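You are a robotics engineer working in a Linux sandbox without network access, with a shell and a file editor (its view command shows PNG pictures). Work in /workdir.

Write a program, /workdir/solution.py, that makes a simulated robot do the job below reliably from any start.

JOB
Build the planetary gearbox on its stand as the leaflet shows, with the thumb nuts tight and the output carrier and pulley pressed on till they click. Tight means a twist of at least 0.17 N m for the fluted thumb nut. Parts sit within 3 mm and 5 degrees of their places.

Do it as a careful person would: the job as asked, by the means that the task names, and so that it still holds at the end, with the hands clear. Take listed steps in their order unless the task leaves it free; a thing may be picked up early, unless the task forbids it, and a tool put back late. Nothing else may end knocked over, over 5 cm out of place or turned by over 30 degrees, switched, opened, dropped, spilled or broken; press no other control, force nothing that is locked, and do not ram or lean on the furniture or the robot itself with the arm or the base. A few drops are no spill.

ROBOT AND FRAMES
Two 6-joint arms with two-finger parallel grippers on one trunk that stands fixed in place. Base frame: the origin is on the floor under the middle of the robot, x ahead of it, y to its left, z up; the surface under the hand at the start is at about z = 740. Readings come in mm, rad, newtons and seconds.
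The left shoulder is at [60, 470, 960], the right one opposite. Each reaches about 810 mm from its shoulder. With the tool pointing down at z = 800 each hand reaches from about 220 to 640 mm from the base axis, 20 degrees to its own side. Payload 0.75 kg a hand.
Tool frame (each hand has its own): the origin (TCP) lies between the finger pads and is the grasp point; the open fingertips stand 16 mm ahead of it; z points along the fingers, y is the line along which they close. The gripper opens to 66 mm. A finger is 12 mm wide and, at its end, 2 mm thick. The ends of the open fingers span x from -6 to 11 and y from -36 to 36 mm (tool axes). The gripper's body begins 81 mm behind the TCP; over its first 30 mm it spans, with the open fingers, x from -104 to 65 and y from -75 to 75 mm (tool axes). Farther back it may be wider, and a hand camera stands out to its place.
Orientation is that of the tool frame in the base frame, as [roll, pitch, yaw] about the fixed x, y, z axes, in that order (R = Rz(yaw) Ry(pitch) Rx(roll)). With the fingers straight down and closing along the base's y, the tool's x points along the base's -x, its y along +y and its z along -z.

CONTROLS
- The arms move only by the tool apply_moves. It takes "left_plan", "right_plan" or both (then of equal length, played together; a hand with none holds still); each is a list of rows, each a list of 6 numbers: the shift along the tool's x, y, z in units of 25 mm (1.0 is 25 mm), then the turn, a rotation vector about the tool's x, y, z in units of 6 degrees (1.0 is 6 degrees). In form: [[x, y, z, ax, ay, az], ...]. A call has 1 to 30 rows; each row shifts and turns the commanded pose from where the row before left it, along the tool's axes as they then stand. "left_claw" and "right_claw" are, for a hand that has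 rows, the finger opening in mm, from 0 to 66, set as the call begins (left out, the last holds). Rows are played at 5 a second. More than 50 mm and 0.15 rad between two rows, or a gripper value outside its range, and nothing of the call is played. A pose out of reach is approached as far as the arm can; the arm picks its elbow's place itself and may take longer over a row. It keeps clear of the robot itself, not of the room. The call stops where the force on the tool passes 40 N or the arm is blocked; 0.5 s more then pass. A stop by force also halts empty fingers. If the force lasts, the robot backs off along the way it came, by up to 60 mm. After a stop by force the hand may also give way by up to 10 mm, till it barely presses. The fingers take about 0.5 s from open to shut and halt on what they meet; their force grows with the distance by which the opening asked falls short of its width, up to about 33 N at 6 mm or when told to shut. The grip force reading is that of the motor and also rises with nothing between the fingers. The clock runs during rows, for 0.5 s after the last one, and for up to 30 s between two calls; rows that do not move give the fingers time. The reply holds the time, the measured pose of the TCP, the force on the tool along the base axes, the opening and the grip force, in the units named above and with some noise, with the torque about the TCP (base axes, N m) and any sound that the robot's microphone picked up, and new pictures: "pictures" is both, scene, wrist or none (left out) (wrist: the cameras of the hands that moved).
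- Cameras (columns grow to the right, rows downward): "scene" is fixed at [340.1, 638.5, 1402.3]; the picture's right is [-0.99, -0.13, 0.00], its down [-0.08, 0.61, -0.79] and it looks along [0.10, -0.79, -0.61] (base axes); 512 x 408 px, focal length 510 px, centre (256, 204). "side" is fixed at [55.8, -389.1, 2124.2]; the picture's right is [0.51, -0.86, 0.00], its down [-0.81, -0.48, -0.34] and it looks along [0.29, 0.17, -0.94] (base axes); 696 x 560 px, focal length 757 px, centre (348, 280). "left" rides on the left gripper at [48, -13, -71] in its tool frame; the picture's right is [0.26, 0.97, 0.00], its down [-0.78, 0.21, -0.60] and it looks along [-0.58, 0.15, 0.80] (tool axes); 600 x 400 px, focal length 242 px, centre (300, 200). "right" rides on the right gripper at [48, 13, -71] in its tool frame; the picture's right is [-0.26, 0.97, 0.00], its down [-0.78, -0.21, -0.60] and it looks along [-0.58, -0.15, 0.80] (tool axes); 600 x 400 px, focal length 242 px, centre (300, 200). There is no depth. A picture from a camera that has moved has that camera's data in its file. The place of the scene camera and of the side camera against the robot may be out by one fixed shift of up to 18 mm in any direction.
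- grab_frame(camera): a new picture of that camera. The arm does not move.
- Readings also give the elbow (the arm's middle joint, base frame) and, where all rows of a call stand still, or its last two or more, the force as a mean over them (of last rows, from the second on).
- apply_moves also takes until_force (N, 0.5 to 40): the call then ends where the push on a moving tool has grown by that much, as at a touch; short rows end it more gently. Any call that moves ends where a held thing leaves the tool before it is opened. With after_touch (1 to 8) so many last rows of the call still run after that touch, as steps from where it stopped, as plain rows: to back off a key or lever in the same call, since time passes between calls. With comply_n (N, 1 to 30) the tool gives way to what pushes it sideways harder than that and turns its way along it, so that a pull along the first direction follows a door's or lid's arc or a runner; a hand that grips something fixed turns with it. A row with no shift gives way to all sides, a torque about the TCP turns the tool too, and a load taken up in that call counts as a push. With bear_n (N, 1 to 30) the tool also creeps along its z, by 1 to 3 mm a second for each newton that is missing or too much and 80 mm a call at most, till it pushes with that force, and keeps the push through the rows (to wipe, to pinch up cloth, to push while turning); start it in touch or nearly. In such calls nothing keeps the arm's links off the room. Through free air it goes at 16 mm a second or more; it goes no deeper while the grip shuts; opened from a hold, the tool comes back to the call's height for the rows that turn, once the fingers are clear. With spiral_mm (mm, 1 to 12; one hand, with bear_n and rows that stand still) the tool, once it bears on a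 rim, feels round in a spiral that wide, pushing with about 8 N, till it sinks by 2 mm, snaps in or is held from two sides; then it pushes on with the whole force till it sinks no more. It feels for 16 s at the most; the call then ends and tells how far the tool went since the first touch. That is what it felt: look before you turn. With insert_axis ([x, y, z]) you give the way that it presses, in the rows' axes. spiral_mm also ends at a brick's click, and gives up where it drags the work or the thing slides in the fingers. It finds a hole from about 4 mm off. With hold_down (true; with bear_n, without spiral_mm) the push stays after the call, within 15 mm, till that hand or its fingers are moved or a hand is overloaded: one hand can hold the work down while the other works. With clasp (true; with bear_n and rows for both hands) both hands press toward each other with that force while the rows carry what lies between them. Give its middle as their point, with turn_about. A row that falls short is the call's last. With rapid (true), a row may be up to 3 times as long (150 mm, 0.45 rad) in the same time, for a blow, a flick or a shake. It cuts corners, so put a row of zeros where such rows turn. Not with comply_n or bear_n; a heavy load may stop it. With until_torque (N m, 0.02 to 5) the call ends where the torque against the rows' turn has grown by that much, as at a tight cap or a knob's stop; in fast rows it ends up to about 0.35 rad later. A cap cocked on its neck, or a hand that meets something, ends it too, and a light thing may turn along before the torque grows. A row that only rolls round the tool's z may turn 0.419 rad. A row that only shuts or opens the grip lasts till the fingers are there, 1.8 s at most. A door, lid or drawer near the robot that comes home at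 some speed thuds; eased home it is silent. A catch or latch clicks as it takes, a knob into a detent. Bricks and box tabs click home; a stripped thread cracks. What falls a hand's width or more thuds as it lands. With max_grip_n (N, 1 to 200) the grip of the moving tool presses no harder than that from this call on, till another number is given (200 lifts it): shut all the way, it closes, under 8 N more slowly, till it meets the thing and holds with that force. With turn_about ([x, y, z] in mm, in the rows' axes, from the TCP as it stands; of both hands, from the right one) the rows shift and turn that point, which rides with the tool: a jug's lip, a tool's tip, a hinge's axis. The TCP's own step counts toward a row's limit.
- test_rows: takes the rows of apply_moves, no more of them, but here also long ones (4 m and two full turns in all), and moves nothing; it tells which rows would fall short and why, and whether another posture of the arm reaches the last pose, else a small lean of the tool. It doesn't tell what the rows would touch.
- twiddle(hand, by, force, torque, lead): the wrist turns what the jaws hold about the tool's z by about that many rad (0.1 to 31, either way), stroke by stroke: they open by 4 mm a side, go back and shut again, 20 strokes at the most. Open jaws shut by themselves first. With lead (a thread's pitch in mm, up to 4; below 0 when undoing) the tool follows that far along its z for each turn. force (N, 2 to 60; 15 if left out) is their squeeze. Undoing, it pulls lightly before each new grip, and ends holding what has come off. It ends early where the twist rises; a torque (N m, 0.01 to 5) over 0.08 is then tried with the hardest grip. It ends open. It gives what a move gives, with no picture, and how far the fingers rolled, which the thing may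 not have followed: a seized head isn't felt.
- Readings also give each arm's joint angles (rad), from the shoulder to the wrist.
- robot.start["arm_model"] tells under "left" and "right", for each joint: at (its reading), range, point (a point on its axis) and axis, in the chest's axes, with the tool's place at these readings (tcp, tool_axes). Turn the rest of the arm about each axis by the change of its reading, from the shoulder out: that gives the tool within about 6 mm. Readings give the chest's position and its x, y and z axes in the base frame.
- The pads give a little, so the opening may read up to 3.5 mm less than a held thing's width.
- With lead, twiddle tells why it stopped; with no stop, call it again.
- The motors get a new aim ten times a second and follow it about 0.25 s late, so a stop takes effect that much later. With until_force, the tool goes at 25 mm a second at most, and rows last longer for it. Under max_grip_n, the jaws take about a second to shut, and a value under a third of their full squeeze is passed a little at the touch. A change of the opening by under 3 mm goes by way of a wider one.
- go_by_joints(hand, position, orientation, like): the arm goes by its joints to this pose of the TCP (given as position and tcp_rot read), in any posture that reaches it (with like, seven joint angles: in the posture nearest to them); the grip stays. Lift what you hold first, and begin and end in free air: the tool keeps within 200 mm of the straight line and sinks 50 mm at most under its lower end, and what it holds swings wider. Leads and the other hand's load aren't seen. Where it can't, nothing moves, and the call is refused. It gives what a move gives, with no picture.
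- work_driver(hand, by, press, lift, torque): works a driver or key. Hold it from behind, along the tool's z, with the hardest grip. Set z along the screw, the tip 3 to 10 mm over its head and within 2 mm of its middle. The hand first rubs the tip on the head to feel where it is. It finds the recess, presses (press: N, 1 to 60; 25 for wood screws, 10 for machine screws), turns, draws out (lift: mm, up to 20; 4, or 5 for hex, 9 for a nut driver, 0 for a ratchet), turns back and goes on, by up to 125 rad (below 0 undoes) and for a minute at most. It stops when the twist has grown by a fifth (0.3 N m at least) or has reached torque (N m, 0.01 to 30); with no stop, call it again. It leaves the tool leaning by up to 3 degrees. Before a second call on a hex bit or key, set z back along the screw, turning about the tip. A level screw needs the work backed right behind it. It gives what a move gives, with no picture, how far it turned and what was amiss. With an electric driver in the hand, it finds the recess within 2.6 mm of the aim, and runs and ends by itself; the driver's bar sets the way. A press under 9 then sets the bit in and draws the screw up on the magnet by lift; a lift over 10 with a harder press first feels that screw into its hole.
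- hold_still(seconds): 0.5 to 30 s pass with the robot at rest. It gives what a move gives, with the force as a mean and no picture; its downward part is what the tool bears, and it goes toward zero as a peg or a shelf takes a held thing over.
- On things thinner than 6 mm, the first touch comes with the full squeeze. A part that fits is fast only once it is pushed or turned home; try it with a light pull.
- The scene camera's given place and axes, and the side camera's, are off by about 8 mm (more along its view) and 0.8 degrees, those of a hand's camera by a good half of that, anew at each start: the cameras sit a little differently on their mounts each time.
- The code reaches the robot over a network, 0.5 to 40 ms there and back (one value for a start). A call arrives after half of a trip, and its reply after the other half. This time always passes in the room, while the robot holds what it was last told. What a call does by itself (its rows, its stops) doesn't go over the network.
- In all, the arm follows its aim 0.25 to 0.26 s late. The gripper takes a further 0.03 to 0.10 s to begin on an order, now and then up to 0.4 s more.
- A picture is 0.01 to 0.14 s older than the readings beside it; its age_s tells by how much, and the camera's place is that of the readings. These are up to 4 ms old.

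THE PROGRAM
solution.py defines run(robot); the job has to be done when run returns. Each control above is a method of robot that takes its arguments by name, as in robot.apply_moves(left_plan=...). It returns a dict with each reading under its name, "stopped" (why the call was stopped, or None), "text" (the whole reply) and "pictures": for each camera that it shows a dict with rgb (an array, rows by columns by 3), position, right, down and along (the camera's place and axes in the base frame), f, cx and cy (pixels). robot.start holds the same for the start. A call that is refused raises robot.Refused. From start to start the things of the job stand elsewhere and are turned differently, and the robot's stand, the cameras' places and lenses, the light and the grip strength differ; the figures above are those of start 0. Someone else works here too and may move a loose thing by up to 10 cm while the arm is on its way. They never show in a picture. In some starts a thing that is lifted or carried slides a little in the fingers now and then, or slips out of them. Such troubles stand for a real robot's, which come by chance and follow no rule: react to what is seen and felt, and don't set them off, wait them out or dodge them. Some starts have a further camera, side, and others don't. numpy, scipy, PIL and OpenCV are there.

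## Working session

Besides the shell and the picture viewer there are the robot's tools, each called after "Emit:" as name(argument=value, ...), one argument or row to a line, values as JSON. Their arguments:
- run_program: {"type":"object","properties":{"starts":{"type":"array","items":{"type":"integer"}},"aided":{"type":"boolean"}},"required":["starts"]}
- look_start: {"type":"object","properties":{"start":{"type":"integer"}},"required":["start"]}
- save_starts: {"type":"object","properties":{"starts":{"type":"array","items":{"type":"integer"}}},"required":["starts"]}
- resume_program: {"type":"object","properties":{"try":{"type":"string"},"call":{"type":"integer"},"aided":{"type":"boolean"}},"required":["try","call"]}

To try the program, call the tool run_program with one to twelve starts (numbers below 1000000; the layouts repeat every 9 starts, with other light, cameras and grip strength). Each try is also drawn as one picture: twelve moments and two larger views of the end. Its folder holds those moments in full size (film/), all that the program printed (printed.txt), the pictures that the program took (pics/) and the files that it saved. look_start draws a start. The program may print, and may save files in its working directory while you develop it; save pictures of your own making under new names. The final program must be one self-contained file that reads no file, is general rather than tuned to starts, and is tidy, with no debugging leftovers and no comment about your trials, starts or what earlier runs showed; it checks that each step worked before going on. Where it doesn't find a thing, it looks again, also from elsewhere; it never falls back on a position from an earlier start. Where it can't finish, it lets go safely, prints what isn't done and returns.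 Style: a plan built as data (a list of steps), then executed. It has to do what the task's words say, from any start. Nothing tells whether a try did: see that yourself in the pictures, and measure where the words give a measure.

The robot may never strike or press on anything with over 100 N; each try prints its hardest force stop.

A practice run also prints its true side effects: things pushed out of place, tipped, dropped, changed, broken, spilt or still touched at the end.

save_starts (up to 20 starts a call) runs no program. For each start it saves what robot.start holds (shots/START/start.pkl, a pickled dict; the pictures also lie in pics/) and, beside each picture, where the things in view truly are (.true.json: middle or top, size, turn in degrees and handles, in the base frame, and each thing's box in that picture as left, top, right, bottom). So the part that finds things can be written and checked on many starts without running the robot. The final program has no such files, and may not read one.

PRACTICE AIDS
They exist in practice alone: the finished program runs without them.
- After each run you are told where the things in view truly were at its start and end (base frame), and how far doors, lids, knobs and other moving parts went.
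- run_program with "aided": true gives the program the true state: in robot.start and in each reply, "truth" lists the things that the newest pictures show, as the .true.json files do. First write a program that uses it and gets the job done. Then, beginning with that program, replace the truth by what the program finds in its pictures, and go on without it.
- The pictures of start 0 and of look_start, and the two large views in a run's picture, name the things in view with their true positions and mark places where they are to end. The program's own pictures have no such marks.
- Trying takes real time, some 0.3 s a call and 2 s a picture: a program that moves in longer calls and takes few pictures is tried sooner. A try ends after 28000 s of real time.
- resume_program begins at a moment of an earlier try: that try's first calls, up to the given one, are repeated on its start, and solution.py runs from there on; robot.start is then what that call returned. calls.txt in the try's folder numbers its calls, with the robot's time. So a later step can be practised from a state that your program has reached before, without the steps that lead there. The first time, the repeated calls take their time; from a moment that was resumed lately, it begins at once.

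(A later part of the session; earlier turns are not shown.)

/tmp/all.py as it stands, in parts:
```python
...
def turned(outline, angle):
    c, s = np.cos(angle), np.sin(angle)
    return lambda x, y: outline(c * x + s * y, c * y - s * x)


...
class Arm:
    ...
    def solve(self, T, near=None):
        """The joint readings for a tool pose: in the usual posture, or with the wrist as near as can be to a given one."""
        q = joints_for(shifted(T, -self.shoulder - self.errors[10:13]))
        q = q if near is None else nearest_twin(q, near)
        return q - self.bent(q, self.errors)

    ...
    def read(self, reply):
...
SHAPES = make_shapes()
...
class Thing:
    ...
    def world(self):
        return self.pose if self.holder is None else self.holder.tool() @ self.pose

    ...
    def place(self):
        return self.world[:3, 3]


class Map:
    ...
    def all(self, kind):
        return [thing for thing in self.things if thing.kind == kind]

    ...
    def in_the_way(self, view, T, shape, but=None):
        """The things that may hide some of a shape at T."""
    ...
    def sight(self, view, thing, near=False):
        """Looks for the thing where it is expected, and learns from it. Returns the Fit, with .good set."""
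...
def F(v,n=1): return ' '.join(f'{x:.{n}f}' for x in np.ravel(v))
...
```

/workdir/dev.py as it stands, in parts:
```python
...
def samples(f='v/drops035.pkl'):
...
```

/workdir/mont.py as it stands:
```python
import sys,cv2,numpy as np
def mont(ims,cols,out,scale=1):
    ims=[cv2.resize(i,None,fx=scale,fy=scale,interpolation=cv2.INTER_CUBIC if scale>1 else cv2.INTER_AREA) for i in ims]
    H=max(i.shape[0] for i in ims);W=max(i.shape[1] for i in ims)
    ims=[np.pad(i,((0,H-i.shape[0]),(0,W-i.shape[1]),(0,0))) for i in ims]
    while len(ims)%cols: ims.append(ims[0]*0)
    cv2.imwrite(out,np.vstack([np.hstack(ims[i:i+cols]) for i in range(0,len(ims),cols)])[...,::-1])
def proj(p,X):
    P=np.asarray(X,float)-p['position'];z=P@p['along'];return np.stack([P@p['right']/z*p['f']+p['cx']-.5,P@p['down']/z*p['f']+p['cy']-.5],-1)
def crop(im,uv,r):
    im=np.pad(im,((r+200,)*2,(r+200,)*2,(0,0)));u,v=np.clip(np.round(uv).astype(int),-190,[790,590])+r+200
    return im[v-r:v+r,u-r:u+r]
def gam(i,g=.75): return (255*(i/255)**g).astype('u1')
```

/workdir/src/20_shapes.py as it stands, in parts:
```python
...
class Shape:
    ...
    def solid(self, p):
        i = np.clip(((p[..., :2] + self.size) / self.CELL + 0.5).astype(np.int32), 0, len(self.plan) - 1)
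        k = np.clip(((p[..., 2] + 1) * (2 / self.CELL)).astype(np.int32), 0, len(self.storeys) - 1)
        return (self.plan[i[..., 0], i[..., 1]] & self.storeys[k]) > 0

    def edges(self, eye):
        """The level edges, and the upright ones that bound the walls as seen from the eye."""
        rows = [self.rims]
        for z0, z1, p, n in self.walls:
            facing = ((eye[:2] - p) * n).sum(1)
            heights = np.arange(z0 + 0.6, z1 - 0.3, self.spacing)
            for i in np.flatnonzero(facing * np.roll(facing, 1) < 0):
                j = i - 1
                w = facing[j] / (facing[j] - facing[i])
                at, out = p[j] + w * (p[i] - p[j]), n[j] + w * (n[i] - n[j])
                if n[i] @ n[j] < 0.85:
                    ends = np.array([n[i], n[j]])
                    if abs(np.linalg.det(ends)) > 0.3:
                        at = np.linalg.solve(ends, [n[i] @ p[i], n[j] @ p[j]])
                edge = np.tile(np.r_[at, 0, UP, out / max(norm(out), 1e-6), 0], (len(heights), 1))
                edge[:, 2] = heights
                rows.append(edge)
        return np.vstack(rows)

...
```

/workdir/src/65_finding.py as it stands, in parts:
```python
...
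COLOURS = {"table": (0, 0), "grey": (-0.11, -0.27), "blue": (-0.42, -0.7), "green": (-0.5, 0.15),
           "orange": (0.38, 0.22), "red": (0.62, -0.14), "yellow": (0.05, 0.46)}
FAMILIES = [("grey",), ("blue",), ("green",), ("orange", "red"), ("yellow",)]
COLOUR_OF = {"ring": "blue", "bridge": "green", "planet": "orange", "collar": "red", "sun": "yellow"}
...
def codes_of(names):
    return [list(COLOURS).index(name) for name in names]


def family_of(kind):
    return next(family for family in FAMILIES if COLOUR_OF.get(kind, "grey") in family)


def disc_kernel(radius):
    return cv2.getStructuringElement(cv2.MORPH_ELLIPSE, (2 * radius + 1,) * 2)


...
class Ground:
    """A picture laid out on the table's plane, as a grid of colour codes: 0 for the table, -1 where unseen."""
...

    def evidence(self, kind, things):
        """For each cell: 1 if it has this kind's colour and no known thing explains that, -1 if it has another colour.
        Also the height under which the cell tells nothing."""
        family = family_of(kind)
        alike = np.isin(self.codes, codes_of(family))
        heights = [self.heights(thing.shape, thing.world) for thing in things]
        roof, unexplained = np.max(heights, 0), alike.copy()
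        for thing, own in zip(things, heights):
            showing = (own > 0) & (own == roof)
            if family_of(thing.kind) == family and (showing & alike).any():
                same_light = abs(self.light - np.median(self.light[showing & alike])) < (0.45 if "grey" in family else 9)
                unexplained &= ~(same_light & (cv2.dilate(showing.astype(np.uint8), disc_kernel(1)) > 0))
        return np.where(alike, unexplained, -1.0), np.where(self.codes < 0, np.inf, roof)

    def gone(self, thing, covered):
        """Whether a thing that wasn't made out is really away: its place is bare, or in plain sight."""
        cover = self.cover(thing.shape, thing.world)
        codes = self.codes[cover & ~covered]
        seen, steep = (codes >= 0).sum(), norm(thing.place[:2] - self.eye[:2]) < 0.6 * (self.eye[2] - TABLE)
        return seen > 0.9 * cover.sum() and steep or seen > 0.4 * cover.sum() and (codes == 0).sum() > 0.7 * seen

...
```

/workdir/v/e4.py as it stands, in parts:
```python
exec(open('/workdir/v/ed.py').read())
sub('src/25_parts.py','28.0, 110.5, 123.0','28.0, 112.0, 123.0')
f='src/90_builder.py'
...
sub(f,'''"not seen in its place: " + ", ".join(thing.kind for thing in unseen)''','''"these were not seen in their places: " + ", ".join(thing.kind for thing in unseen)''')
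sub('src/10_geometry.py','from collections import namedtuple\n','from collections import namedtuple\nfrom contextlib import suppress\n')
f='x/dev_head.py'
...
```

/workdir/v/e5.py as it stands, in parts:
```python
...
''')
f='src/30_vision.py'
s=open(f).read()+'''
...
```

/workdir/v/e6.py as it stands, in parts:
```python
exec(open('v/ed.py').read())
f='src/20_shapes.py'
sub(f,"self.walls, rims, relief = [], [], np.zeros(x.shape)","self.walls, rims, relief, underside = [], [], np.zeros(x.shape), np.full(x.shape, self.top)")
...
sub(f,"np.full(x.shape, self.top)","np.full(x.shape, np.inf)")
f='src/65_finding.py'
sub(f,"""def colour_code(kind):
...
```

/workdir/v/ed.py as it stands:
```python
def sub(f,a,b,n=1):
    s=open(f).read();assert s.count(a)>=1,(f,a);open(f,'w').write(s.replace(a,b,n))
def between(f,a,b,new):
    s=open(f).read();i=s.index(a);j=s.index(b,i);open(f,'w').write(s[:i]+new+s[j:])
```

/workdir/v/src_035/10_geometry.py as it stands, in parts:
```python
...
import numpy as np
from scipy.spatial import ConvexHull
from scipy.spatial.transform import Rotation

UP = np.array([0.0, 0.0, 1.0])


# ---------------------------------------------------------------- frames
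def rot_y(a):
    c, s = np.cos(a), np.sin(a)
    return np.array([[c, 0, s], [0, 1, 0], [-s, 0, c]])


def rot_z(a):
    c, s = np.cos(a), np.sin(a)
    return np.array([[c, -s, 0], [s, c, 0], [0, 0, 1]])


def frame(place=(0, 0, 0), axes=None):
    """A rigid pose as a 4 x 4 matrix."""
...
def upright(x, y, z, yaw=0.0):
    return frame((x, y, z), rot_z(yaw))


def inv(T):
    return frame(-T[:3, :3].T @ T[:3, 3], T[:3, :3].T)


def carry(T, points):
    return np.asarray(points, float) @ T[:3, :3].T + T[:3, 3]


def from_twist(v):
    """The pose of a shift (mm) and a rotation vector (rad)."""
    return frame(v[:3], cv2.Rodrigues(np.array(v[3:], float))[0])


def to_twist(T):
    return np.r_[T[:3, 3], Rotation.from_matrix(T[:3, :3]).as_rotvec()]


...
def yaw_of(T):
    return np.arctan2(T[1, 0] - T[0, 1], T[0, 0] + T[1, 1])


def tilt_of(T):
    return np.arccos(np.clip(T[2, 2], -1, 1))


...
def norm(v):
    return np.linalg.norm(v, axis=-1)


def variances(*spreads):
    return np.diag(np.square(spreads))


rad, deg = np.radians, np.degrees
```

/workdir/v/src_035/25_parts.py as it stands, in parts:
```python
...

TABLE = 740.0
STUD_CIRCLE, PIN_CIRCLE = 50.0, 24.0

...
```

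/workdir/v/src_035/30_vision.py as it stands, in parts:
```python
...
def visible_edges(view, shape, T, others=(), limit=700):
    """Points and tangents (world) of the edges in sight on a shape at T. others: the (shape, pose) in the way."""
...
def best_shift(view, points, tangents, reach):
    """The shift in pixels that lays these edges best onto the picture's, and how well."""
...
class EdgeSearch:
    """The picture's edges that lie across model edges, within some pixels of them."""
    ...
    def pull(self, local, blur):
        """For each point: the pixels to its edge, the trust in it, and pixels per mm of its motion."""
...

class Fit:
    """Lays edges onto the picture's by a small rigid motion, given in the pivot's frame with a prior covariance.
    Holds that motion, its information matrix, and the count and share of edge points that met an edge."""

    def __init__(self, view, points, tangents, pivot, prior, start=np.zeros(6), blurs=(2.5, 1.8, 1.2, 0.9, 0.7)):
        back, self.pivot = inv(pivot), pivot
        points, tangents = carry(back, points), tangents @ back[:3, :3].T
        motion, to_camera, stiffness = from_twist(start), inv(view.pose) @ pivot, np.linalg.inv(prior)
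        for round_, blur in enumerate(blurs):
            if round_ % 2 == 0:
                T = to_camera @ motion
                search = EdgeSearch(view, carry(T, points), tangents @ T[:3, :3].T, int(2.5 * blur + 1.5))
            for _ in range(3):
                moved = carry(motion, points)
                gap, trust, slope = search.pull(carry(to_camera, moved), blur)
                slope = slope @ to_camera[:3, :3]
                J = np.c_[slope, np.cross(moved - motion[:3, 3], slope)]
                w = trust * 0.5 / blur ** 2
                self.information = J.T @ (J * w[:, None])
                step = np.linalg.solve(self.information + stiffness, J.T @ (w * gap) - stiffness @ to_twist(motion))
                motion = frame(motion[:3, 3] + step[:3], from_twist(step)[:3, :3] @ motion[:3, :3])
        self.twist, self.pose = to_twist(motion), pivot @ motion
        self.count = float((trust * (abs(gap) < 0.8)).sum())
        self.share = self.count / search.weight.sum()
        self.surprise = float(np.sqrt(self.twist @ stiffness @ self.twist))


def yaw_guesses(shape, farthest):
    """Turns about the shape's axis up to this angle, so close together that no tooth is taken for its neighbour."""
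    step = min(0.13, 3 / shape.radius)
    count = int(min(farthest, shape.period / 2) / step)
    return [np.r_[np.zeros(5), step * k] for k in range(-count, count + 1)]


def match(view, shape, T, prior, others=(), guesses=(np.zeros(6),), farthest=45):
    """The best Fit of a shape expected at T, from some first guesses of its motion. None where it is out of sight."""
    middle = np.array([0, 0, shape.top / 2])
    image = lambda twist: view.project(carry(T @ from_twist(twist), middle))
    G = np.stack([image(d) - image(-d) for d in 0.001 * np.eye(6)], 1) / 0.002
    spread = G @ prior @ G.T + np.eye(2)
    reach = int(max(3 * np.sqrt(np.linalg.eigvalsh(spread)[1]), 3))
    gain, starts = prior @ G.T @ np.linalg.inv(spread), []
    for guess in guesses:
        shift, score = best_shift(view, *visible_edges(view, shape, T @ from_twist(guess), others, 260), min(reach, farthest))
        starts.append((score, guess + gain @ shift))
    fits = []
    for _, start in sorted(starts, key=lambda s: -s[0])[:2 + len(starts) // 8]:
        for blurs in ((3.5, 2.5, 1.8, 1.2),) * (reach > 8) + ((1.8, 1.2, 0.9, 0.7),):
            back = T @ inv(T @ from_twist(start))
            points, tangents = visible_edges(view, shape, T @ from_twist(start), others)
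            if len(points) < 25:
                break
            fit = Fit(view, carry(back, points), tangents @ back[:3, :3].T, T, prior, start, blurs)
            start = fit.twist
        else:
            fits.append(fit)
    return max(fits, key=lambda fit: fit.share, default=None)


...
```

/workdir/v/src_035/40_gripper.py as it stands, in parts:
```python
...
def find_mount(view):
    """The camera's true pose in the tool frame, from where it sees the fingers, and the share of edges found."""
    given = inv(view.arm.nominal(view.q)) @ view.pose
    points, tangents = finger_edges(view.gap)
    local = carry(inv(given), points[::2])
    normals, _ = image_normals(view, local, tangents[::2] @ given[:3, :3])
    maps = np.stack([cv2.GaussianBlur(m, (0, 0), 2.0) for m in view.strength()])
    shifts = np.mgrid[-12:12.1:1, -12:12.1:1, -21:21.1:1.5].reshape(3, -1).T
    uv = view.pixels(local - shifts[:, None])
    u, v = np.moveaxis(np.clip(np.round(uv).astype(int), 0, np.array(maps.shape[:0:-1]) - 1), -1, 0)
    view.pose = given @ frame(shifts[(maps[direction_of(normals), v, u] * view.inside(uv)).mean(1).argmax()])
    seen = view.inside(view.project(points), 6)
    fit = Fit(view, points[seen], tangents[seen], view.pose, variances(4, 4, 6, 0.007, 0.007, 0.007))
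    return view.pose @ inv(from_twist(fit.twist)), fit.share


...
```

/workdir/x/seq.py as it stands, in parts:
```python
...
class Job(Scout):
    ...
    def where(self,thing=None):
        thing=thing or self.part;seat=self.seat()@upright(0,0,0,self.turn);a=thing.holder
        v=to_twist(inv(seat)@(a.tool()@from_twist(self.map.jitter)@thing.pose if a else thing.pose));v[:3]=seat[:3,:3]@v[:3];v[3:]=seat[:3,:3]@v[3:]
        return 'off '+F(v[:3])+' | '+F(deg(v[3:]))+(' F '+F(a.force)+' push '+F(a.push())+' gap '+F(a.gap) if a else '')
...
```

```bash
cd /workdir && cat > v/e7.py <<'E'
exec(open('v/ed.py').read())
f='src/30_vision.py'
between(f,"class Fit:","def yaw_guesses",'''class Fit:
    """Lays edges onto those of one or more pictures by a small rigid motion, given in the pivot's frame with a prior
    covariance. sights: a view with its edge points and tangents (world), for each picture.
    Holds that motion, its information matrix, and the count and share of edge points that met an edge."""

    def __init__(self, sights, pivot, prior, start=np.zeros(6), blurs=(2.5, 1.8, 1.2, 0.9, 0.7)):
        back, motion, stiffness = inv(pivot), from_twist(start), np.linalg.inv(prior)
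        sights = [(view, inv(view.pose) @ pivot, carry(back, p), t @ back[:3, :3].T) for view, p, t in sights]
        for round_, blur in enumerate(blurs):
            if round_ % 2 == 0:
                searches = [EdgeSearch(view, carry(T @ motion, p), t @ (T @ motion)[:3, :3].T, int(2.5 * blur + 1.5))
                            for view, T, p, t in sights]
            for _ in range(3):
                pulls = []
                for search, (_, to_camera, points, _) in zip(searches, sights):
                    moved = carry(motion, points)
                    gap, trust, slope = search.pull(carry(to_camera, moved), blur)
                    slope = slope @ to_camera[:3, :3]
                    pulls.append((gap, trust, np.c_[slope, np.cross(moved - motion[:3, 3], slope)]))
                gap, trust, J = map(np.concatenate, zip(*pulls))
                w = trust * 0.5 / blur ** 2
                self.information = J.T @ (J * w[:, None])
                step = np.linalg.solve(self.information + stiffness, J.T @ (w * gap) - stiffness @ to_twist(motion))
                motion = frame(motion[:3, 3] + step[:3], from_twist(step)[:3, :3] @ motion[:3, :3])
        self.twist, self.pose = to_twist(motion), pivot @ motion
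        self.count = float((trust * (abs(gap) < 0.8)).sum())
        self.share = self.count / sum(search.weight.sum() for search in searches)
        self.surprise = float(np.sqrt(self.twist @ stiffness @ self.twist))


''')
sub(f,"Fit(view, carry(back, points), tangents @ back[:3, :3].T, T, prior, start, blurs)","Fit([(view, carry(back, points), tangents @ back[:3, :3].T)], T, prior, start, blurs)")
sub('src/40_gripper.py',"Fit(view, points[seen], tangents[seen], view.pose,","Fit([(view, points[seen], tangents[seen])], view.pose,")
f='src/65_finding.py'
sub(f,'"orange": (0.38, 0.22), ','"orange": (0.38, 0.22), "amber": (0.58, 0.75), ')
sub(f,'("orange", "red"),','("orange", "amber", "red"),')
between(f,"    def evidence(self","    def gone(",'''    def evidence(self, kind, things):
        """For each cell: 1 if it has this kind's colour and nothing known explains that, -1 if it has another colour
        that is explained. Also the height under which the cell tells nothing."""
        heights = [self.heights(thing.shape, thing.world) for thing in things]
        roof, explained = np.max(heights, 0), self.codes == 0
        for thing, own in zip(things, heights):
            showing, alike = (own > 0) & (own == roof), np.isin(self.codes, codes_of(family_of(thing.kind)))
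            if (showing & alike).any() and thing.kind not in COLOUR_OF:
                alike &= abs(self.light - np.median(self.light[showing & alike])) < 0.45
            explained |= alike & (cv2.dilate(showing.astype(np.uint8), disc_kernel(1)) > 0)
        new = cv2.morphologyEx((~explained).astype(np.uint8), cv2.MORPH_OPEN, np.ones((3, 3)))
        return np.where(np.isin(self.codes, codes_of(family_of(kind))), new, new - 1.0), np.where(self.codes < 0, np.inf, roof)

''')
f='src/20_shapes.py'
sub(f,"    def edges(self, eye):",'''    def depth(self, down):
        """How far the shape reaches below its middle, with this direction (or these) of its own frame downward."""
        return (down @ (self.hull - self.middle).T).max(-1)

    def topple(self, down):
        """The direction that ends up downward, when the shape is let go on a flat table."""
        for step in np.geomspace(0.04, 0.002, 150):
            foot = self.hull[(down @ self.hull.T).argmax(-1)] - self.middle
            lever = foot - down * (foot * down).sum(-1, keepdims=True)
            down = unit(down - step * unit(lever))
        return down

    def rested(self, T):
        """The pose in which the shape comes to rest on the table, from T."""
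        down = self.topple(-T[2, :3])
        R = T[:3, :3] @ turn_between(down, -T[2, :3])
        return frame(np.r_[carry(T, self.middle)[:2], TABLE + self.depth(down)] - R @ self.middle, R)

    def edges(self, eye):''')
sub('src/10_geometry.py',"def variances(",'''def unit(v):
    return v / np.maximum(norm(v), 1e-9)[..., None]


def turn_between(a, b):
    """The least rotation that takes one direction to another."""
    return cv2.Rodrigues(unit(np.cross(a, b)) * np.arccos(np.clip(a @ b, -1, 1)))[0]


def variances(''')
sub('src/10_geometry.py',"UP = np.array([0.0, 0.0, 1.0])\n","UP = np.array([0.0, 0.0, 1.0])\nTABLE = 740.0\n")
sub('src/25_parts.py',"TABLE = 740.0\n","")
E
python3 v/e7.py; cat > src/67_locating.py <<'E'


# ---------------------------------------------------------------- finding a part that may lie any way up

class Locator:
    """Works out from several pictures how a part lies near a spot. Colours give a cloud of likely poses; edges decide."""
    CELL, COUNTS = 2.0, (110, 110, 90)

    def __init__(self, world, views, kind, spot):
        self.world, self.views, self.kind, self.shape = world, views, kind, SHAPES[kind]
        self.random = np.random.default_rng(0)
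        self.probes = self.random.permutation(self.shape.cloud)[:160] - self.shape.middle
        self.corner = np.r_[np.asarray(spot) - self.CELL * self.COUNTS[0] / 2, TABLE - 8]
        points = (self.corner + self.CELL * np.moveaxis(np.indices(self.COUNTS), 0, -1)).astype(np.float32)
        total, count = np.zeros(self.COUNTS), np.ones(self.COUNTS)
        for view in views:
            ground = Ground(view)
            (evidence, roof), cells = ground.evidence(kind, world.things), ground.cells(points)
            in_sight = points[..., 2] > roof[cells] - 2
            total, count = total + evidence[cells] * in_sight, count + in_sight
        taken = points[..., 2] < TABLE - 1
        for thing in world.things:
            if norm(thing.place[:2] - spot) < 200:
                taken |= thing.shape.solid(carry(inv(thing.world), points))
        self.likely = np.where(taken, -1.5, total / count)
        self.smooth = gaussian_filter(self.likely, 0.7).astype(np.float32)

    def colour_scores(self, middles, turns):
        points = middles[:, None] + self.probes @ turns.transpose(0, 2, 1)
        cells = np.clip(((points - self.corner) / self.CELL + 0.5).astype(np.int32), 0, np.array(self.COUNTS) - 1)
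        return self.smooth[cells[..., 0], cells[..., 1], cells[..., 2]].mean(1)

    def colour_score(self, T):
        return self.colour_scores(carry(T, self.shape.middle)[None], T[None, :3, :3])[0]

    def climb(self):
        """Poses that suit the colours, the best first, by many random walks uphill."""
        weights = np.maximum(gaussian_filter(self.likely, 2.0), 0).ravel() ** 3
        if weights.max() < 1e-3:
            return []
        seeds = np.unravel_index(self.random.choice(len(weights), 6000, p=weights / weights.sum()), self.COUNTS)
        turns = Rotation.random(6000, self.random).as_matrix()
        middles = self.corner + self.CELL * np.transpose(seeds) - turns @ self.probes[0] * self.random.random((6000, 1))
        scores = self.colour_scores(middles, turns)
        for stride in np.geomspace(4, 0.7, 140):
            steps = stride * self.random.normal(size=(2, len(scores), 3))
            tried = middles + 0.7 * steps[0], Rotation.from_rotvec(steps[1] / self.shape.radius).as_matrix() @ turns
            new = self.colour_scores(*tried)
            better = new > scores
            middles[better], turns[better], scores[better] = tried[0][better], tried[1][better], new[better]
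            keep = np.argsort(-scores)[:max(int(0.985 * len(scores)), 1000)]
            middles, turns, scores = middles[keep], turns[keep], scores[keep]
        return [frame(middle - R @ self.shape.middle, R) for middle, R in zip(middles, turns)]

    def distinct(self, poses, count):
        """The first so many of the poses that differ by more than an edge fit can make up for."""
        kept, marks = [], np.zeros((0, 9))
        for T in poses:
            spin = self.shape.turns * yaw_of(frame(axes=turn_between(T[:3, 2], UP) @ T[:3, :3])) * (self.shape.radius > 20)
            mark = np.r_[carry(T, self.shape.middle) / 6, T[:3, 2] / 0.25, np.cos(spin), np.sin(spin), 0]
            if len(kept) < count and norm(marks - mark).min(initial=9) > 1:
                kept, marks = kept + [T], np.vstack([marks, mark])
        return kept

    def sights(self, T, limit):
        found = [(view, *visible_edges(view, self.shape, T, self.world.in_the_way(view, T, self.shape), limit))
                 for view in self.views]
        return [sight for sight in found if len(sight[1]) > 20]

    def rough_score(self, T):
        return 0.3 * self.colour_score(T) + sum(best_shift(*sight, 3)[1] for sight in self.sights(T, 120)) / len(self.views)

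    def refine(self, T):
        """The pose near T that suits the edges best, and its score."""
        middle = frame(self.shape.middle)
        for blurs in ((3.5, 2.5, 1.8), (1.8, 1.2), (1.2, 0.9, 0.7)):
            sights = self.sights(T, 300)
            if len(sights) < 2:
                return 0.0, T
            fit = Fit(sights, T @ middle, variances(3, 3, 3, 0.2, 0.2, 0.2), blurs=blurs)
            T = fit.pose @ inv(middle)
        return fit.share, T

    def candidates(self, hints):
        poses = self.climb()
        poses = self.distinct(poses, 80) + self.distinct([self.shape.rested(T) for T in self.distinct(poses, 150)], 40) + list(hints)
        spins = np.arange(0, self.shape.period - 0.01, 0.18) if self.shape.radius < 20 < 20 * self.shape.turns else [0.0]
        scored = [max(((self.rough_score(P), P) for P in (T @ upright(0, 0, 0, spin) for spin in spins)), key=lambda s: s[0])
                  for T in poses if self.colour_score(T) > 0]
        return [T for _, T in sorted(scored, key=lambda s: -s[0])]
E
sed -i 's/^from scipy.spatial import ConvexHull/from scipy.ndimage import gaussian_filter\nfrom scipy.spatial import ConvexHull/' src/10_geometry.py
cat > v/t6.py <<'E'
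from dev import *
S=samples()
OFFS={'ring':6.7,'bridge':12.5}
def err(s,T):
    sh=SHAPES[s['kind']];c=carry(T,sh.hull);return norm((c.min(0)+c.max(0))/2-s['truth']['centre']),norm(carry(T,[0,0,sh.top/2])-s['truth']['centre']),deg(tilt_of(T))
for i in map(int,sys.argv[1:]):
    s=S[i];t0=time.time();tr=s['truth'];spot=s['at'] if norm(s['at']-tr['centre'][:2])<70 else np.array(tr['centre'][:2])+[15,-20]
    L=Locator(s['map'],s['views'],s['kind'],spot);t1=time.time();C=L.candidates([]);t2=time.time()
    R=[(k,*L.refine(T)) for k,T in enumerate(C[:14])];t3=time.time()
    print(i,s['kind'],tr['centre'],tr.get('tilt'),'n',len(C),'t',F([t1-t0,t2-t1,t3-t2]))
    for k,sc,T in sorted(R,key=lambda r:-r[1])[:5]: print('   ',k,F([sc,L.colour_score(T)],2),'err',F(err(s,T)),'low',F(carry(T,L.shape.hull)[:,2].min()))
    pickle.dump(R,open(f'/tmp/R{i}.pkl','wb'));sys.stdout.flush()
E
cat py; (./py v/t6.py 0 1 2 3 4 5 6 7 8 9 10 > /tmp/o1 2>&1 &  ./py v/t6.py 11 12 13 14 16 17 18 19 20 21 22 >/tmp/o2 2>&1; wait); cat /tmp/o1 /tmp/o2
```

```text
#!/bin/bash
cd /workdir; PYTHONPATH=$PYTHONPATH:/workdir exec python3 "$@"
0 motor [525.0, -93.0, 771.0] 90 n 80 t 2.0 6.2 1.3
    6 0.41 0.56 err 169.6 171.3 138.3 low 830.0
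    2 0.40 0.60 err 180.5 182.7 121.3 low 836.9
    4 0.39 0.59 err 194.9 196.8 104.8 low 839.2
    11 0.39 0.61 err 168.8 179.5 49.7 low 829.8
    8 0.38 0.58 err 168.5 171.0 138.4 low 838.3
1 ring [597.0, -38.0, 852.0] 0 n 81 t 1.5 8.1 2.5
    1 0.70 0.64 err 5.9 12.2 0.2 low 841.5
    0 0.69 0.64 err 5.9 12.2 0.2 low 841.5
    3 0.33 0.64 err 4.1 11.5 7.0 low 834.8
    2 0.32 0.66 err 6.7 12.0 14.6 low 834.1
    4 0.30 0.64 err 8.3 12.3 16.9 low 831.8
2 carrier [604.0, -28.0, 822.0] 4 n 80 t 1.9 6.0 1.4
    8 0.23 0.77 err 129.8 131.9 76.9 low 812.3
    1 0.23 0.78 err 132.7 134.8 9.0 low 814.5
    7 0.23 0.75 err 135.4 136.3 86.6 low 821.1
    11 0.22 0.78 err 141.6 141.3 16.6 low 812.1
    3 0.22 0.78 err 134.2 134.8 5.8 low 816.2
3 sun [539.0, 2.0, 755.0] 0 n 44 t 2.0 7.8 2.4
    0 0.52 0.02 err 6.5 5.1 117.4 low 739.0
    13 0.52 0.26 err 5.4 3.2 115.7 low 741.3
    6 0.52 0.17 err 6.5 4.5 117.4 low 740.8
    1 0.52 0.07 err 4.5 6.7 86.2 low 739.9
    7 0.52 0.22 err 4.3 7.5 85.7 low 741.7
4 planet [595.0, -32.0, 824.0] 31 n 12 t 1.4 5.2 2.2
    0 0.43 0.33 err 7.5 6.7 52.9 low 803.3
    11 0.35 0.40 err 3.6 4.7 123.6 low 809.5
    9 0.35 0.34 err 5.8 5.8 70.3 low 805.2
    1 0.34 0.40 err 5.2 5.1 116.9 low 809.3
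    7 0.34 0.39 err 3.2 4.6 135.0 low 811.5
5 planet [565.0, -25.0, 807.0] 97 n 19 t 1.5 6.1 2.7
    0 0.50 0.60 err 5.4 5.2 98.7 low 795.1
    2 0.46 0.60 err 7.6 6.2 111.0 low 797.4
    3 0.46 0.59 err 6.5 5.7 106.0 low 795.8
    1 0.44 0.57 err 7.4 6.0 111.8 low 796.3
    4 0.39 0.54 err 13.4 10.9 125.3 low 805.5
6 nut [454.0, -259.0, 747.0] 180 n 71 t 0.9 7.3 0.6
    9 0.48 -0.00 err 5.8 5.9 101.8 low 733.3
    2 0.46 -0.02 err 4.6 4.9 103.8 low 732.8
    4 0.46 -0.02 err 4.7 4.9 104.2 low 732.7
    8 0.45 0.01 err 4.0 5.5 72.6 low 734.0
    1 0.44 -0.09 err 5.7 7.0 92.4 low 733.1
7 planet [568.0, -21.0, 810.0] 110 n 12 t 1.5 5.1 2.6
    1 0.57 0.37 err 9.2 10.9 108.7 low 797.2
    0 0.57 0.37 err 9.2 10.9 108.6 low 797.2
    2 0.49 0.36 err 11.1 12.6 100.0 low 795.9
    6 0.44 0.25 err 13.5 14.1 93.7 low 793.1
    9 0.42 0.26 err 12.5 11.0 71.0 low 789.9
8 output [575.0, -41.0, 843.0] 15 n 81 t 1.8 7.1 2.1
    1 0.66 0.59 err 4.7 7.2 14.2 low 811.2
    0 0.66 0.59 err 4.7 7.2 14.2 low 811.2
    7 0.66 0.59 err 4.7 7.2 14.2 low 811.2
    5 0.65 0.59 err 4.7 7.2 14.2 low 811.2
    2 0.65 0.59 err 4.7 7.2 14.2 low 811.2
9 nut [606.0, -22.0, 813.0] 53 n 80 t 1.6 8.3 0.7
    6 0.37 0.68 err 137.3 137.9 72.8 low 807.5
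    4 0.32 0.73 err 132.6 132.0 20.1 low 812.7
    7 0.30 0.71 err 139.4 138.0 79.1 low 808.9
    5 0.28 0.73 err 131.8 133.0 57.7 low 812.9
    12 0.27 0.72 err 128.5 129.2 104.4 low 810.3
10 bridge [605.0, -145.0, 758.0] 180 n 103 t 2.1 7.4 1.9
    13 0.70 0.60 err 16.3 8.8 179.8 low 740.0
    4 0.70 0.62 err 16.3 8.8 179.8 low 740.0
    8 0.70 0.62 err 16.3 8.8 179.8 low 740.0
    0 0.70 0.62 err 16.3 8.8 179.8 low 740.0
    5 0.70 0.60 err 16.3 8.8 179.8 low 740.0
11 nut [562.0, -37.0, 828.0] 0 n 80 t 1.9 8.5 0.7
    2 0.38 0.66 err 133.6 134.1 70.1 low 859.0
    10 0.36 0.66 err 135.1 135.7 74.3 low 859.2
    6 0.36 0.64 err 135.3 135.2 81.8 low 860.0
    13 0.35 0.66 err 135.3 136.3 106.9 low 860.1
    4 0.34 0.64 err 131.0 130.6 91.4 low 863.3
12 collar [715.0, -76.0, 749.0] 90 n 34 t 1.7 4.1 1.3
    1 0.67 0.46 err 4.1 4.1 94.3 low 740.5
    6 0.67 0.40 err 4.0 4.1 85.6 low 740.4
    5 0.67 0.43 err 4.1 4.1 94.3 low 740.5
    7 0.67 0.44 err 4.1 4.1 94.4 low 740.5
    11 0.66 0.42 err 4.0 4.1 85.6 low 740.5
13 bearing [547.0, 53.0, 744.0] 0 n 41 t 1.8 5.4 1.3
    6 0.37 -0.25 err 115.5 115.5 83.9 low 733.6
    11 0.36 0.66 err 207.3 207.3 67.3 low 874.0
    1 0.35 0.23 err 117.3 117.4 110.1 low 739.1
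    13 0.34 0.66 err 210.5 210.5 74.1 low 864.0
    8 0.33 0.65 err 207.3 207.3 78.3 low 878.5
14 pulley [720.0, 112.0, 753.0] 55 n 107 t 2.1 7.1 1.5
    0 0.55 0.73 err 152.3 151.7 48.9 low 740.5
    2 0.54 0.72 err 142.6 142.0 49.7 low 740.2
    8 0.46 0.77 err 147.3 148.1 132.5 low 744.7
    3 0.45 0.77 err 147.4 148.1 132.4 low 745.3
    4 0.43 0.76 err 137.4 138.1 133.5 low 746.5
16 pulley [574.0, -136.0, 748.0] 0 n 80 t 1.9 5.0 1.0
    1 0.31 0.80 err 196.7 196.8 102.1 low 821.4
    8 0.30 0.80 err 196.2 196.2 78.5 low 821.0
    5 0.27 0.80 err 185.3 185.6 108.0 low 817.5
    0 0.26 0.80 err 187.8 190.2 109.7 low 814.4
    2 0.26 0.80 err 195.2 195.1 69.1 low 821.4
17 bearing [661.0, 32.0, 744.0] 180 n 95 t 2.0 5.4 1.1
    9 0.49 0.69 err 120.4 120.4 133.2 low 737.6
    6 0.49 0.78 err 119.8 119.8 56.3 low 739.1
    4 0.48 0.78 err 118.4 118.5 58.3 low 739.2
    2 0.48 0.79 err 118.7 118.7 58.0 low 739.0
    5 0.47 0.80 err 119.4 119.4 131.1 low 741.2
18 collar [611.0, 42.0, 749.0] 90 n 11 t 1.6 4.6 1.5
    7 0.63 0.22 err 6.0 5.9 93.8 low 738.9
    6 0.63 0.23 err 6.0 6.0 93.7 low 738.9
    10 0.63 0.24 err 5.9 6.0 93.5 low 739.1
    9 0.63 0.22 err 6.0 6.0 93.0 low 739.5
    2 0.63 0.21 err 5.9 6.0 86.4 low 739.0
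19 nut [615.0, 102.0, 751.0] 41 n 80 t 1.9 9.3 1.3
    1 0.48 0.80 err 196.6 198.0 131.8 low 757.7
    10 0.41 0.80 err 189.0 190.0 132.7 low 756.6
    0 0.37 0.80 err 198.8 200.2 129.9 low 759.9
    2 0.31 0.80 err 201.0 200.1 42.8 low 758.1
    11 0.29 0.80 err 197.8 196.8 45.3 low 764.8
20 motor [533.0, -69.0, 787.0] 0 n 117 t 1.7 9.1 2.8
    9 0.56 0.67 err 6.1 6.0 0.8 low 755.7
    0 0.56 0.68 err 6.2 6.1 0.7 low 756.0
    5 0.56 0.68 err 6.2 6.1 0.7 low 755.9
    4 0.51 0.57 err 23.6 24.0 177.9 low 733.0
    11 0.44 0.66 err 5.7 6.1 12.7 low 754.4
21 ring [616.0, -115.0, 758.0] 11 n 116 t 2.1 9.5 2.2
    13 0.65 0.72 err 18.6 11.9 10.6 low 739.8
    11 0.64 0.72 err 18.6 11.9 10.6 low 739.8
    4 0.56 0.67 err 18.6 11.9 169.4 low 739.7
    2 0.56 0.73 err 18.6 11.9 169.4 low 739.8
    9 0.56 0.67 err 18.6 11.9 169.4 low 739.7
22 carrier [586.0, -53.0, 823.0] 4 n 80 t 1.9 5.4 1.2
    6 0.29 0.76 err 142.7 143.4 4.3 low 831.3
    3 0.29 0.69 err 113.6 115.6 49.1 low 831.0
    5 0.28 0.75 err 135.5 136.4 10.6 low 830.1
    10 0.28 0.71 err 117.4 119.3 46.2 low 830.9
    1 0.28 0.74 err 128.4 130.4 20.0 low 830.5
```

```bash
cd /workdir && cat > src/67_locating.py <<'E'


# ---------------------------------------------------------------- finding a part that may lie any way up

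def directions(count):
    """Turns that point the z axis in so many directions, evenly spread, from straight up to straight down."""
    return [rot_z(2.39996 * k) @ rot_y(np.arccos(z)) for k, z in enumerate(np.linspace(1, -1, count))]


class Locator:
    """Works out from several pictures how a part lies near a spot. Colours give the likely poses, and edges decide."""
    CELL, COUNTS = 2.0, (120, 120, 90)

    def __init__(self, world, views, kind, spot):
        self.world, self.views, self.kind, self.shape = world, views, kind, SHAPES[kind]
        self.random, self.small = np.random.default_rng(0), self.shape.radius < 20
        self.probes = self.random.permutation(self.shape.cloud)[:160] - self.shape.middle
        self.corner = np.r_[np.asarray(spot) - self.CELL * self.COUNTS[0] / 2, TABLE - 8]
        points = (self.corner + self.CELL * np.moveaxis(np.indices(self.COUNTS), 0, -1)).astype(np.float32)
        total, count = np.zeros(self.COUNTS), np.ones(self.COUNTS)
        for view in views:
            ground = Ground(view)
            (evidence, roof), cells = ground.evidence(kind, world.things), ground.cells(points)
            in_sight = points[..., 2] > roof[cells] - 2
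            total, count = total + evidence[cells] * in_sight, count + in_sight
        taken = points[..., 2] < TABLE - 1
        for thing in world.things:
            if norm(thing.place[:2] - spot) < 220:
                taken |= thing.shape.solid(carry(inv(thing.world), points))
        self.likely, self.room = total / count, distance_transform_edt(~taken) * self.CELL
        self.smooth = gaussian_filter(np.where(taken, -1.5, self.likely), 0.7).astype(np.float32)

    def cells(self, points):
        cells = np.clip(((points - self.corner) / self.CELL + 0.5).astype(np.int32), 0, np.array(self.COUNTS) - 1)
        return cells[..., 0], cells[..., 1], cells[..., 2]

    def peaks(self, within):
        """Where there is a lump of the right colour and about the right size that something could bear."""
        size = norm(self.probes).mean() / self.CELL
        lumps = np.maximum(self.likely, 0) * (self.room > 0)
        lumps = gaussian_filter(lumps, 0.45 * size) - gaussian_filter(lumps, (1.1 * size, 1.1 * size, 0.45 * size))
        lumps[(self.room == 0) | (self.room > 1.2 * self.shape.radius)] = 0
        peaks = np.argwhere((lumps == maximum_filter(lumps, int(2.5 * size))) & (lumps > 0.04))
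        peaks = [peak for peak in peaks if norm(peak[:2] - np.array(self.COUNTS[:2]) / 2) * self.CELL < within]
        return [self.corner + self.CELL * peak for peak in sorted(peaks, key=lambda peak: -lumps[tuple(peak)])[:3]]

    def colour_scores(self, middles, turns):
        return self.smooth[self.cells(middles[:, None] + self.probes @ turns.transpose(0, 2, 1))].mean(1)

    def colour_score(self, T):
        return self.colour_scores(carry(T, self.shape.middle)[None], T[None, :3, :3])[0]

    def climb(self, peak):
        """Poses near a peak that suit the colours, by many random walks uphill. Colours don't tell how a small part is turned."""
        turns = np.array(directions(130)) if self.small else Rotation.random(3000, self.random).as_matrix()
        middles = peak + self.random.normal(size=(len(turns), 3)) * self.shape.radius / 6
        scores = self.colour_scores(middles, turns)
        for stride in np.geomspace(4, 0.7, 140):
            steps = stride * self.random.normal(size=(2, len(scores), 3))
            tried = middles + 0.7 * steps[0], Rotation.from_rotvec(steps[1] * (not self.small) / self.shape.radius).as_matrix() @ turns
            new = self.colour_scores(*tried)
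            better = new > scores
            middles[better], turns[better], scores[better] = tried[0][better], tried[1][better], new[better]
            keep = np.argsort(-scores)[:max(int(0.985 * len(scores)), 600)]
            middles, turns, scores = middles[keep], turns[keep], scores[keep]
        poses = [frame(middle - R @ self.shape.middle, R) for middle, R in zip(middles, turns)]
        return poses if self.small else self.distinct(poses, 60)

    def distinct(self, poses, count):
        """The first so many of the poses that differ by more than an edge fit can make up for."""
        kept, marks = [], np.zeros((0, 8))
        for T in poses:
            spin = self.shape.turns * yaw_of(frame(axes=turn_between(T[:3, 2], UP) @ T[:3, :3]))
            mark = np.r_[carry(T, self.shape.middle) / 6, T[:3, 2] / 0.25, np.cos(spin), np.sin(spin)]
            if len(kept) < count and norm(marks - mark).min(initial=9) > 1:
                kept, marks = kept + [T], np.vstack([marks, mark])
        return kept

    def sights(self, T, limit):
        found = [(view, *visible_edges(view, self.shape, T, self.world.in_the_way(view, T, self.shape), limit))
                 for view in self.views]
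        return [sight for sight in found if len(sight[1]) > 20]

    def rough_score(self, T):
        return 0.3 * self.colour_score(T) + sum(best_shift(*sight, 3)[1] for sight in self.sights(T, 120)) / len(self.views)

    def refine(self, T):
        """The pose near T that suits the edges best, and its score."""
        middle = frame(self.shape.middle)
        for blurs in ((3.5, 2.5, 1.8), (1.8, 1.2), (1.2, 0.9, 0.7)):
            sights = self.sights(T, 300)
            if len(sights) < 2:
                return 0.0, T, 0
            fit = Fit(sights, T @ middle, variances(3, 3, 3, 0.2, 0.2, 0.2), blurs=blurs)
            T = fit.pose @ inv(middle)
        return fit.share, T, fit.count

    def candidates(self, peak):
        spins = np.arange(0, self.shape.period - 0.01, 0.27) if self.small and self.shape.turns else [0.0]
        poses = [T @ upright(0, 0, 0, spin) for T in self.climb(peak) for spin in spins]
        return sorted(poses, key=lambda T: -self.rough_score(T))
E
sed -i 's/^from scipy.ndimage import gaussian_filter/from scipy.ndimage import distance_transform_edt, gaussian_filter, maximum_filter/' src/10_geometry.py
cat > v/t6.py <<'E'
from dev import *
S=samples()
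def centre(s):
    st=s['map'].all('stand')[0].place;true=np.array([535,-90,740] if st[0]<560 else [585,-40,740]);return s['truth']['centre']+st-true
def err(s,T):
    sh=SHAPES[s['kind']];return norm(carry(T,[OFFS.get(s['kind'],0),0,sh.top/2])-centre(s)) if s['kind'] not in OFFS else norm(carry(T,[0,0,sh.top/2])-centre(s))-OFFS[s['kind']],deg(tilt_of(T))
OFFS={'ring':6.7,'bridge':12.5}
for i in map(int,sys.argv[1:]):
    s=S[i];t0=time.time();tr=s['truth'];near=norm(s['at']-tr['centre'][:2])<70 and s['over'];spot=s['map'].all('stand')[0].place[:2] if near else np.array(tr['centre'][:2])+[10,-10]
    L=Locator(s['map'],s['views'],s['kind'],spot);PK=L.peaks(100 if near else 40);R=[]
    for j,p in enumerate(PK):
        C=L.candidates(p);R+=[(j,k,*L.refine(T)) for k,T in enumerate(C[:20])]
    print(i,s['kind'],tr['centre'],tr.get('tilt'),'peaks',[int(norm(p-centre(s))) for p in PK],'t',F(time.time()-t0))
    last=None;n=0
    for j,k,sc,T,cnt in sorted(R,key=lambda r:-r[2]):
        if n>3 or last is not None and norm(last[:3,2]-T[:3,2])<.1 and norm(last[:3,3]-T[:3,3])<2: continue
        last=T;n+=1;print('   ',j,k,F([sc,L.colour_score(T)],2),int(cnt),'err',F(err(s,T)),'low',F(carry(T,L.shape.hull)[:,2].min()))
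    pickle.dump(R,open(f'/tmp/R{i}.pkl','wb'));sys.stdout.flush()
E
(./py v/t6.py 0 1 2 3 4 5 6 7 8 9 10 > /tmp/o1 2>&1 &  ./py v/t6.py 11 12 13 14 16 17 18 19 20 21 22 >/tmp/o2 2>&1; wait); cat /tmp/o1 /tmp/o2
```

```text
0 motor [525.0, -93.0, 771.0] 90 peaks [16] t 8.7
    0 7 0.49 0.39 478 err 21.7 97.8 low 743.6
    0 5 0.43 0.38 441 err 14.1 116.6 low 743.3
    0 0 0.42 0.34 478 err 6.2 96.4 low 744.9
    0 2 0.41 0.34 412 err 23.5 110.5 low 739.2
1 ring [597.0, -38.0, 852.0] 0 peaks [16] t 9.6
    0 0 0.69 0.64 880 err 0.2 0.2 low 841.5
    0 2 0.33 0.65 393 err 0.1 11.4 low 832.9
    0 1 0.30 0.66 353 err -1.6 15.5 low 829.5
    0 11 0.29 0.65 186 err -0.1 123.7 low 813.0
2 carrier [604.0, -28.0, 822.0] 4 peaks [9, 89, 80] t 24.8
    0 0 0.57 0.68 1266 err 0.6 3.2 low 805.3
    0 6 0.31 0.52 370 err 17.5 138.7 low 781.5
    1 12 0.30 0.32 218 err 73.8 81.2 low 738.6
    1 10 0.30 0.29 200 err 76.1 84.5 low 741.4
3 sun [539.0, 2.0, 755.0] 0 peaks [2, 142] t 26.3
    0 2 0.64 0.12 879 err 0.7 0.6 low 746.1
    0 6 0.55 0.20 907 err 1.9 11.4 low 744.4
    0 10 0.53 0.13 638 err 5.1 112.8 low 738.7
    0 9 0.52 0.27 868 err 3.0 13.6 low 745.2
4 planet [595.0, -32.0, 824.0] 31 peaks [14] t 14.3
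    0 4 0.54 0.35 720 err 0.8 30.2 low 808.8
    0 11 0.43 0.36 530 err 1.6 42.2 low 806.6
    0 12 0.43 0.32 502 err 4.5 52.7 low 803.2
    0 3 0.41 0.34 519 err 3.1 42.6 low 805.1
5 planet [565.0, -25.0, 807.0] 97 peaks [2, 36] t 19.7
    0 3 0.50 0.58 534 err 1.4 99.3 low 795.1
    1 0 0.49 0.38 614 err 35.1 37.9 low 806.4
    0 6 0.48 0.57 525 err 1.2 99.8 low 794.8
    1 1 0.48 0.38 619 err 35.1 37.9 low 806.3
6 nut [454.0, -259.0, 747.0] 180 peaks [6] t 6.0
    0 18 0.58 0.12 391 err 2.0 176.7 low 738.3
    0 0 0.56 -0.50 340 err 5.3 5.5 low 733.8
    0 14 0.51 -0.08 310 err 4.2 123.2 low 730.7
    0 12 0.47 -0.39 267 err 4.9 18.2 low 733.6
7 planet [568.0, -21.0, 810.0] 110 peaks [8] t 11.4
    0 1 0.57 0.34 612 err 0.3 108.4 low 797.1
    0 15 0.49 0.34 491 err 1.7 98.0 low 795.8
    0 7 0.46 0.32 503 err 0.2 107.2 low 797.2
    0 17 0.46 0.29 450 err 2.9 95.5 low 794.1
8 output [575.0, -41.0, 843.0] 15 peaks [17, 87, 88] t 18.0
    0 0 0.66 0.59 932 err 0.6 14.2 low 811.2
    2 18 0.36 -0.00 184 err 80.5 77.7 low 732.2
    2 12 0.34 0.21 229 err 73.8 65.6 low 737.2
    0 14 0.34 0.54 459 err 1.8 11.2 low 814.4
9 nut [606.0, -22.0, 813.0] 53 peaks [86, 76, 50] t 26.8
    1 3 0.47 0.38 182 err 75.4 112.8 low 745.6
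    1 8 0.46 0.39 187 err 74.3 113.1 low 749.0
    1 2 0.46 0.48 189 err 75.5 61.1 low 749.9
    1 11 0.44 0.38 142 err 74.7 113.0 low 748.1
10 bridge [605.0, -145.0, 758.0] 180 peaks [12] t 8.3
    0 17 0.70 0.60 802 err -1.0 179.8 low 740.0
11 nut [562.0, -37.0, 828.0] 0 peaks [71, 67, 7] t 32.4
    2 15 0.75 0.21 574 err 0.6 1.0 low 820.5
    2 3 0.58 0.43 508 err 3.7 179.4 low 824.1
    2 10 0.53 0.27 412 err 0.6 1.0 low 820.8
    0 7 0.41 0.38 183 err 73.3 99.9 low 746.5
12 collar [715.0, -76.0, 749.0] 90 peaks [1] t 6.9
    0 19 0.66 0.39 609 err 1.4 94.3 low 740.5
    0 18 0.66 0.39 609 err 1.4 85.6 low 740.4
    0 0 0.66 0.42 614 err 1.4 94.2 low 740.5
    0 1 0.66 0.40 612 err 1.4 85.7 low 740.5
13 bearing [547.0, 53.0, 744.0] 0 peaks [10, 46] t 12.6
    0 0 0.74 0.31 1289 err 0.3 2.2 low 739.3
    0 7 0.71 0.21 754 err 0.7 176.0 low 738.4
    0 14 0.70 0.20 720 err 0.8 169.2 low 737.1
    0 4 0.70 0.21 750 err 0.8 176.5 low 738.5
14 pulley [720.0, 112.0, 753.0] 55 peaks [2] t 6.9
    0 0 0.67 0.00 547 err 1.5 54.9 low 740.3
    0 18 0.50 -0.21 627 err 3.4 54.1 low 737.6
    0 15 0.48 -0.15 589 err 4.4 49.8 low 738.2
    0 9 0.47 -0.09 414 err 2.4 135.0 low 739.3
16 pulley [574.0, -136.0, 748.0] 0 peaks [7] t 7.5
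    0 16 0.54 0.64 574 err 0.3 4.9 low 739.4
    0 2 0.51 0.65 552 err 0.8 10.3 low 739.0
    0 18 0.48 0.70 560 err 4.6 174.7 low 743.3
    0 4 0.48 0.65 510 err 0.6 7.7 low 738.8
17 bearing [661.0, 32.0, 744.0] 180 peaks [8] t 11.6
    0 8 0.58 -0.21 717 err 2.6 165.1 low 734.9
    0 0 0.58 0.01 1237 err 1.3 7.9 low 738.3
    0 6 0.57 -0.13 1185 err 1.6 11.9 low 736.2
    0 13 0.57 0.05 1267 err 1.5 6.5 low 738.3
18 collar [611.0, 42.0, 749.0] 90 peaks [1] t 8.4
    0 4 0.63 0.20 501 err 1.6 93.3 low 739.1
    0 2 0.63 0.22 507 err 1.6 86.6 low 739.1
    0 15 0.62 0.19 499 err 1.8 94.1 low 738.9
    0 1 0.62 0.19 497 err 1.7 86.4 low 739.0
19 nut [615.0, 102.0, 751.0] 41 peaks [1] t 11.4
    0 18 0.62 0.24 652 err 1.9 44.0 low 739.5
    0 4 0.46 0.08 463 err 4.0 125.2 low 736.2
    0 9 0.42 0.27 406 err 2.0 133.9 low 738.6
    0 11 0.38 0.11 509 err 5.0 177.0 low 738.5
20 motor [533.0, -69.0, 787.0] 0 peaks [4] t 7.8
    0 4 0.56 0.67 970 err 0.3 0.6 low 756.0
    0 10 0.44 0.66 740 err 2.9 14.0 low 754.5
    0 8 0.44 0.69 799 err 1.7 5.5 low 755.5
    0 5 0.41 0.64 434 err 20.3 173.6 low 736.1
21 ring [616.0, -115.0, 758.0] 11 peaks [22] t 10.1
    0 9 0.65 0.71 1080 err -0.3 10.6 low 739.8
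    0 4 0.56 0.67 514 err -0.3 169.4 low 739.7
    0 13 0.40 0.73 674 err 0.4 12.6 low 739.3
    0 11 0.38 0.72 337 err -0.1 170.4 low 739.0
22 carrier [586.0, -53.0, 823.0] 4 peaks [15, 71, 80] t 19.3
    0 0 0.73 0.68 1562 err 0.7 3.7 low 805.1
    0 13 0.44 0.67 673 err 13.3 109.4 low 785.1
    0 6 0.43 0.68 681 err 12.8 105.8 low 787.4
    0 5 0.42 0.64 619 err 13.0 104.8 low 781.5
```

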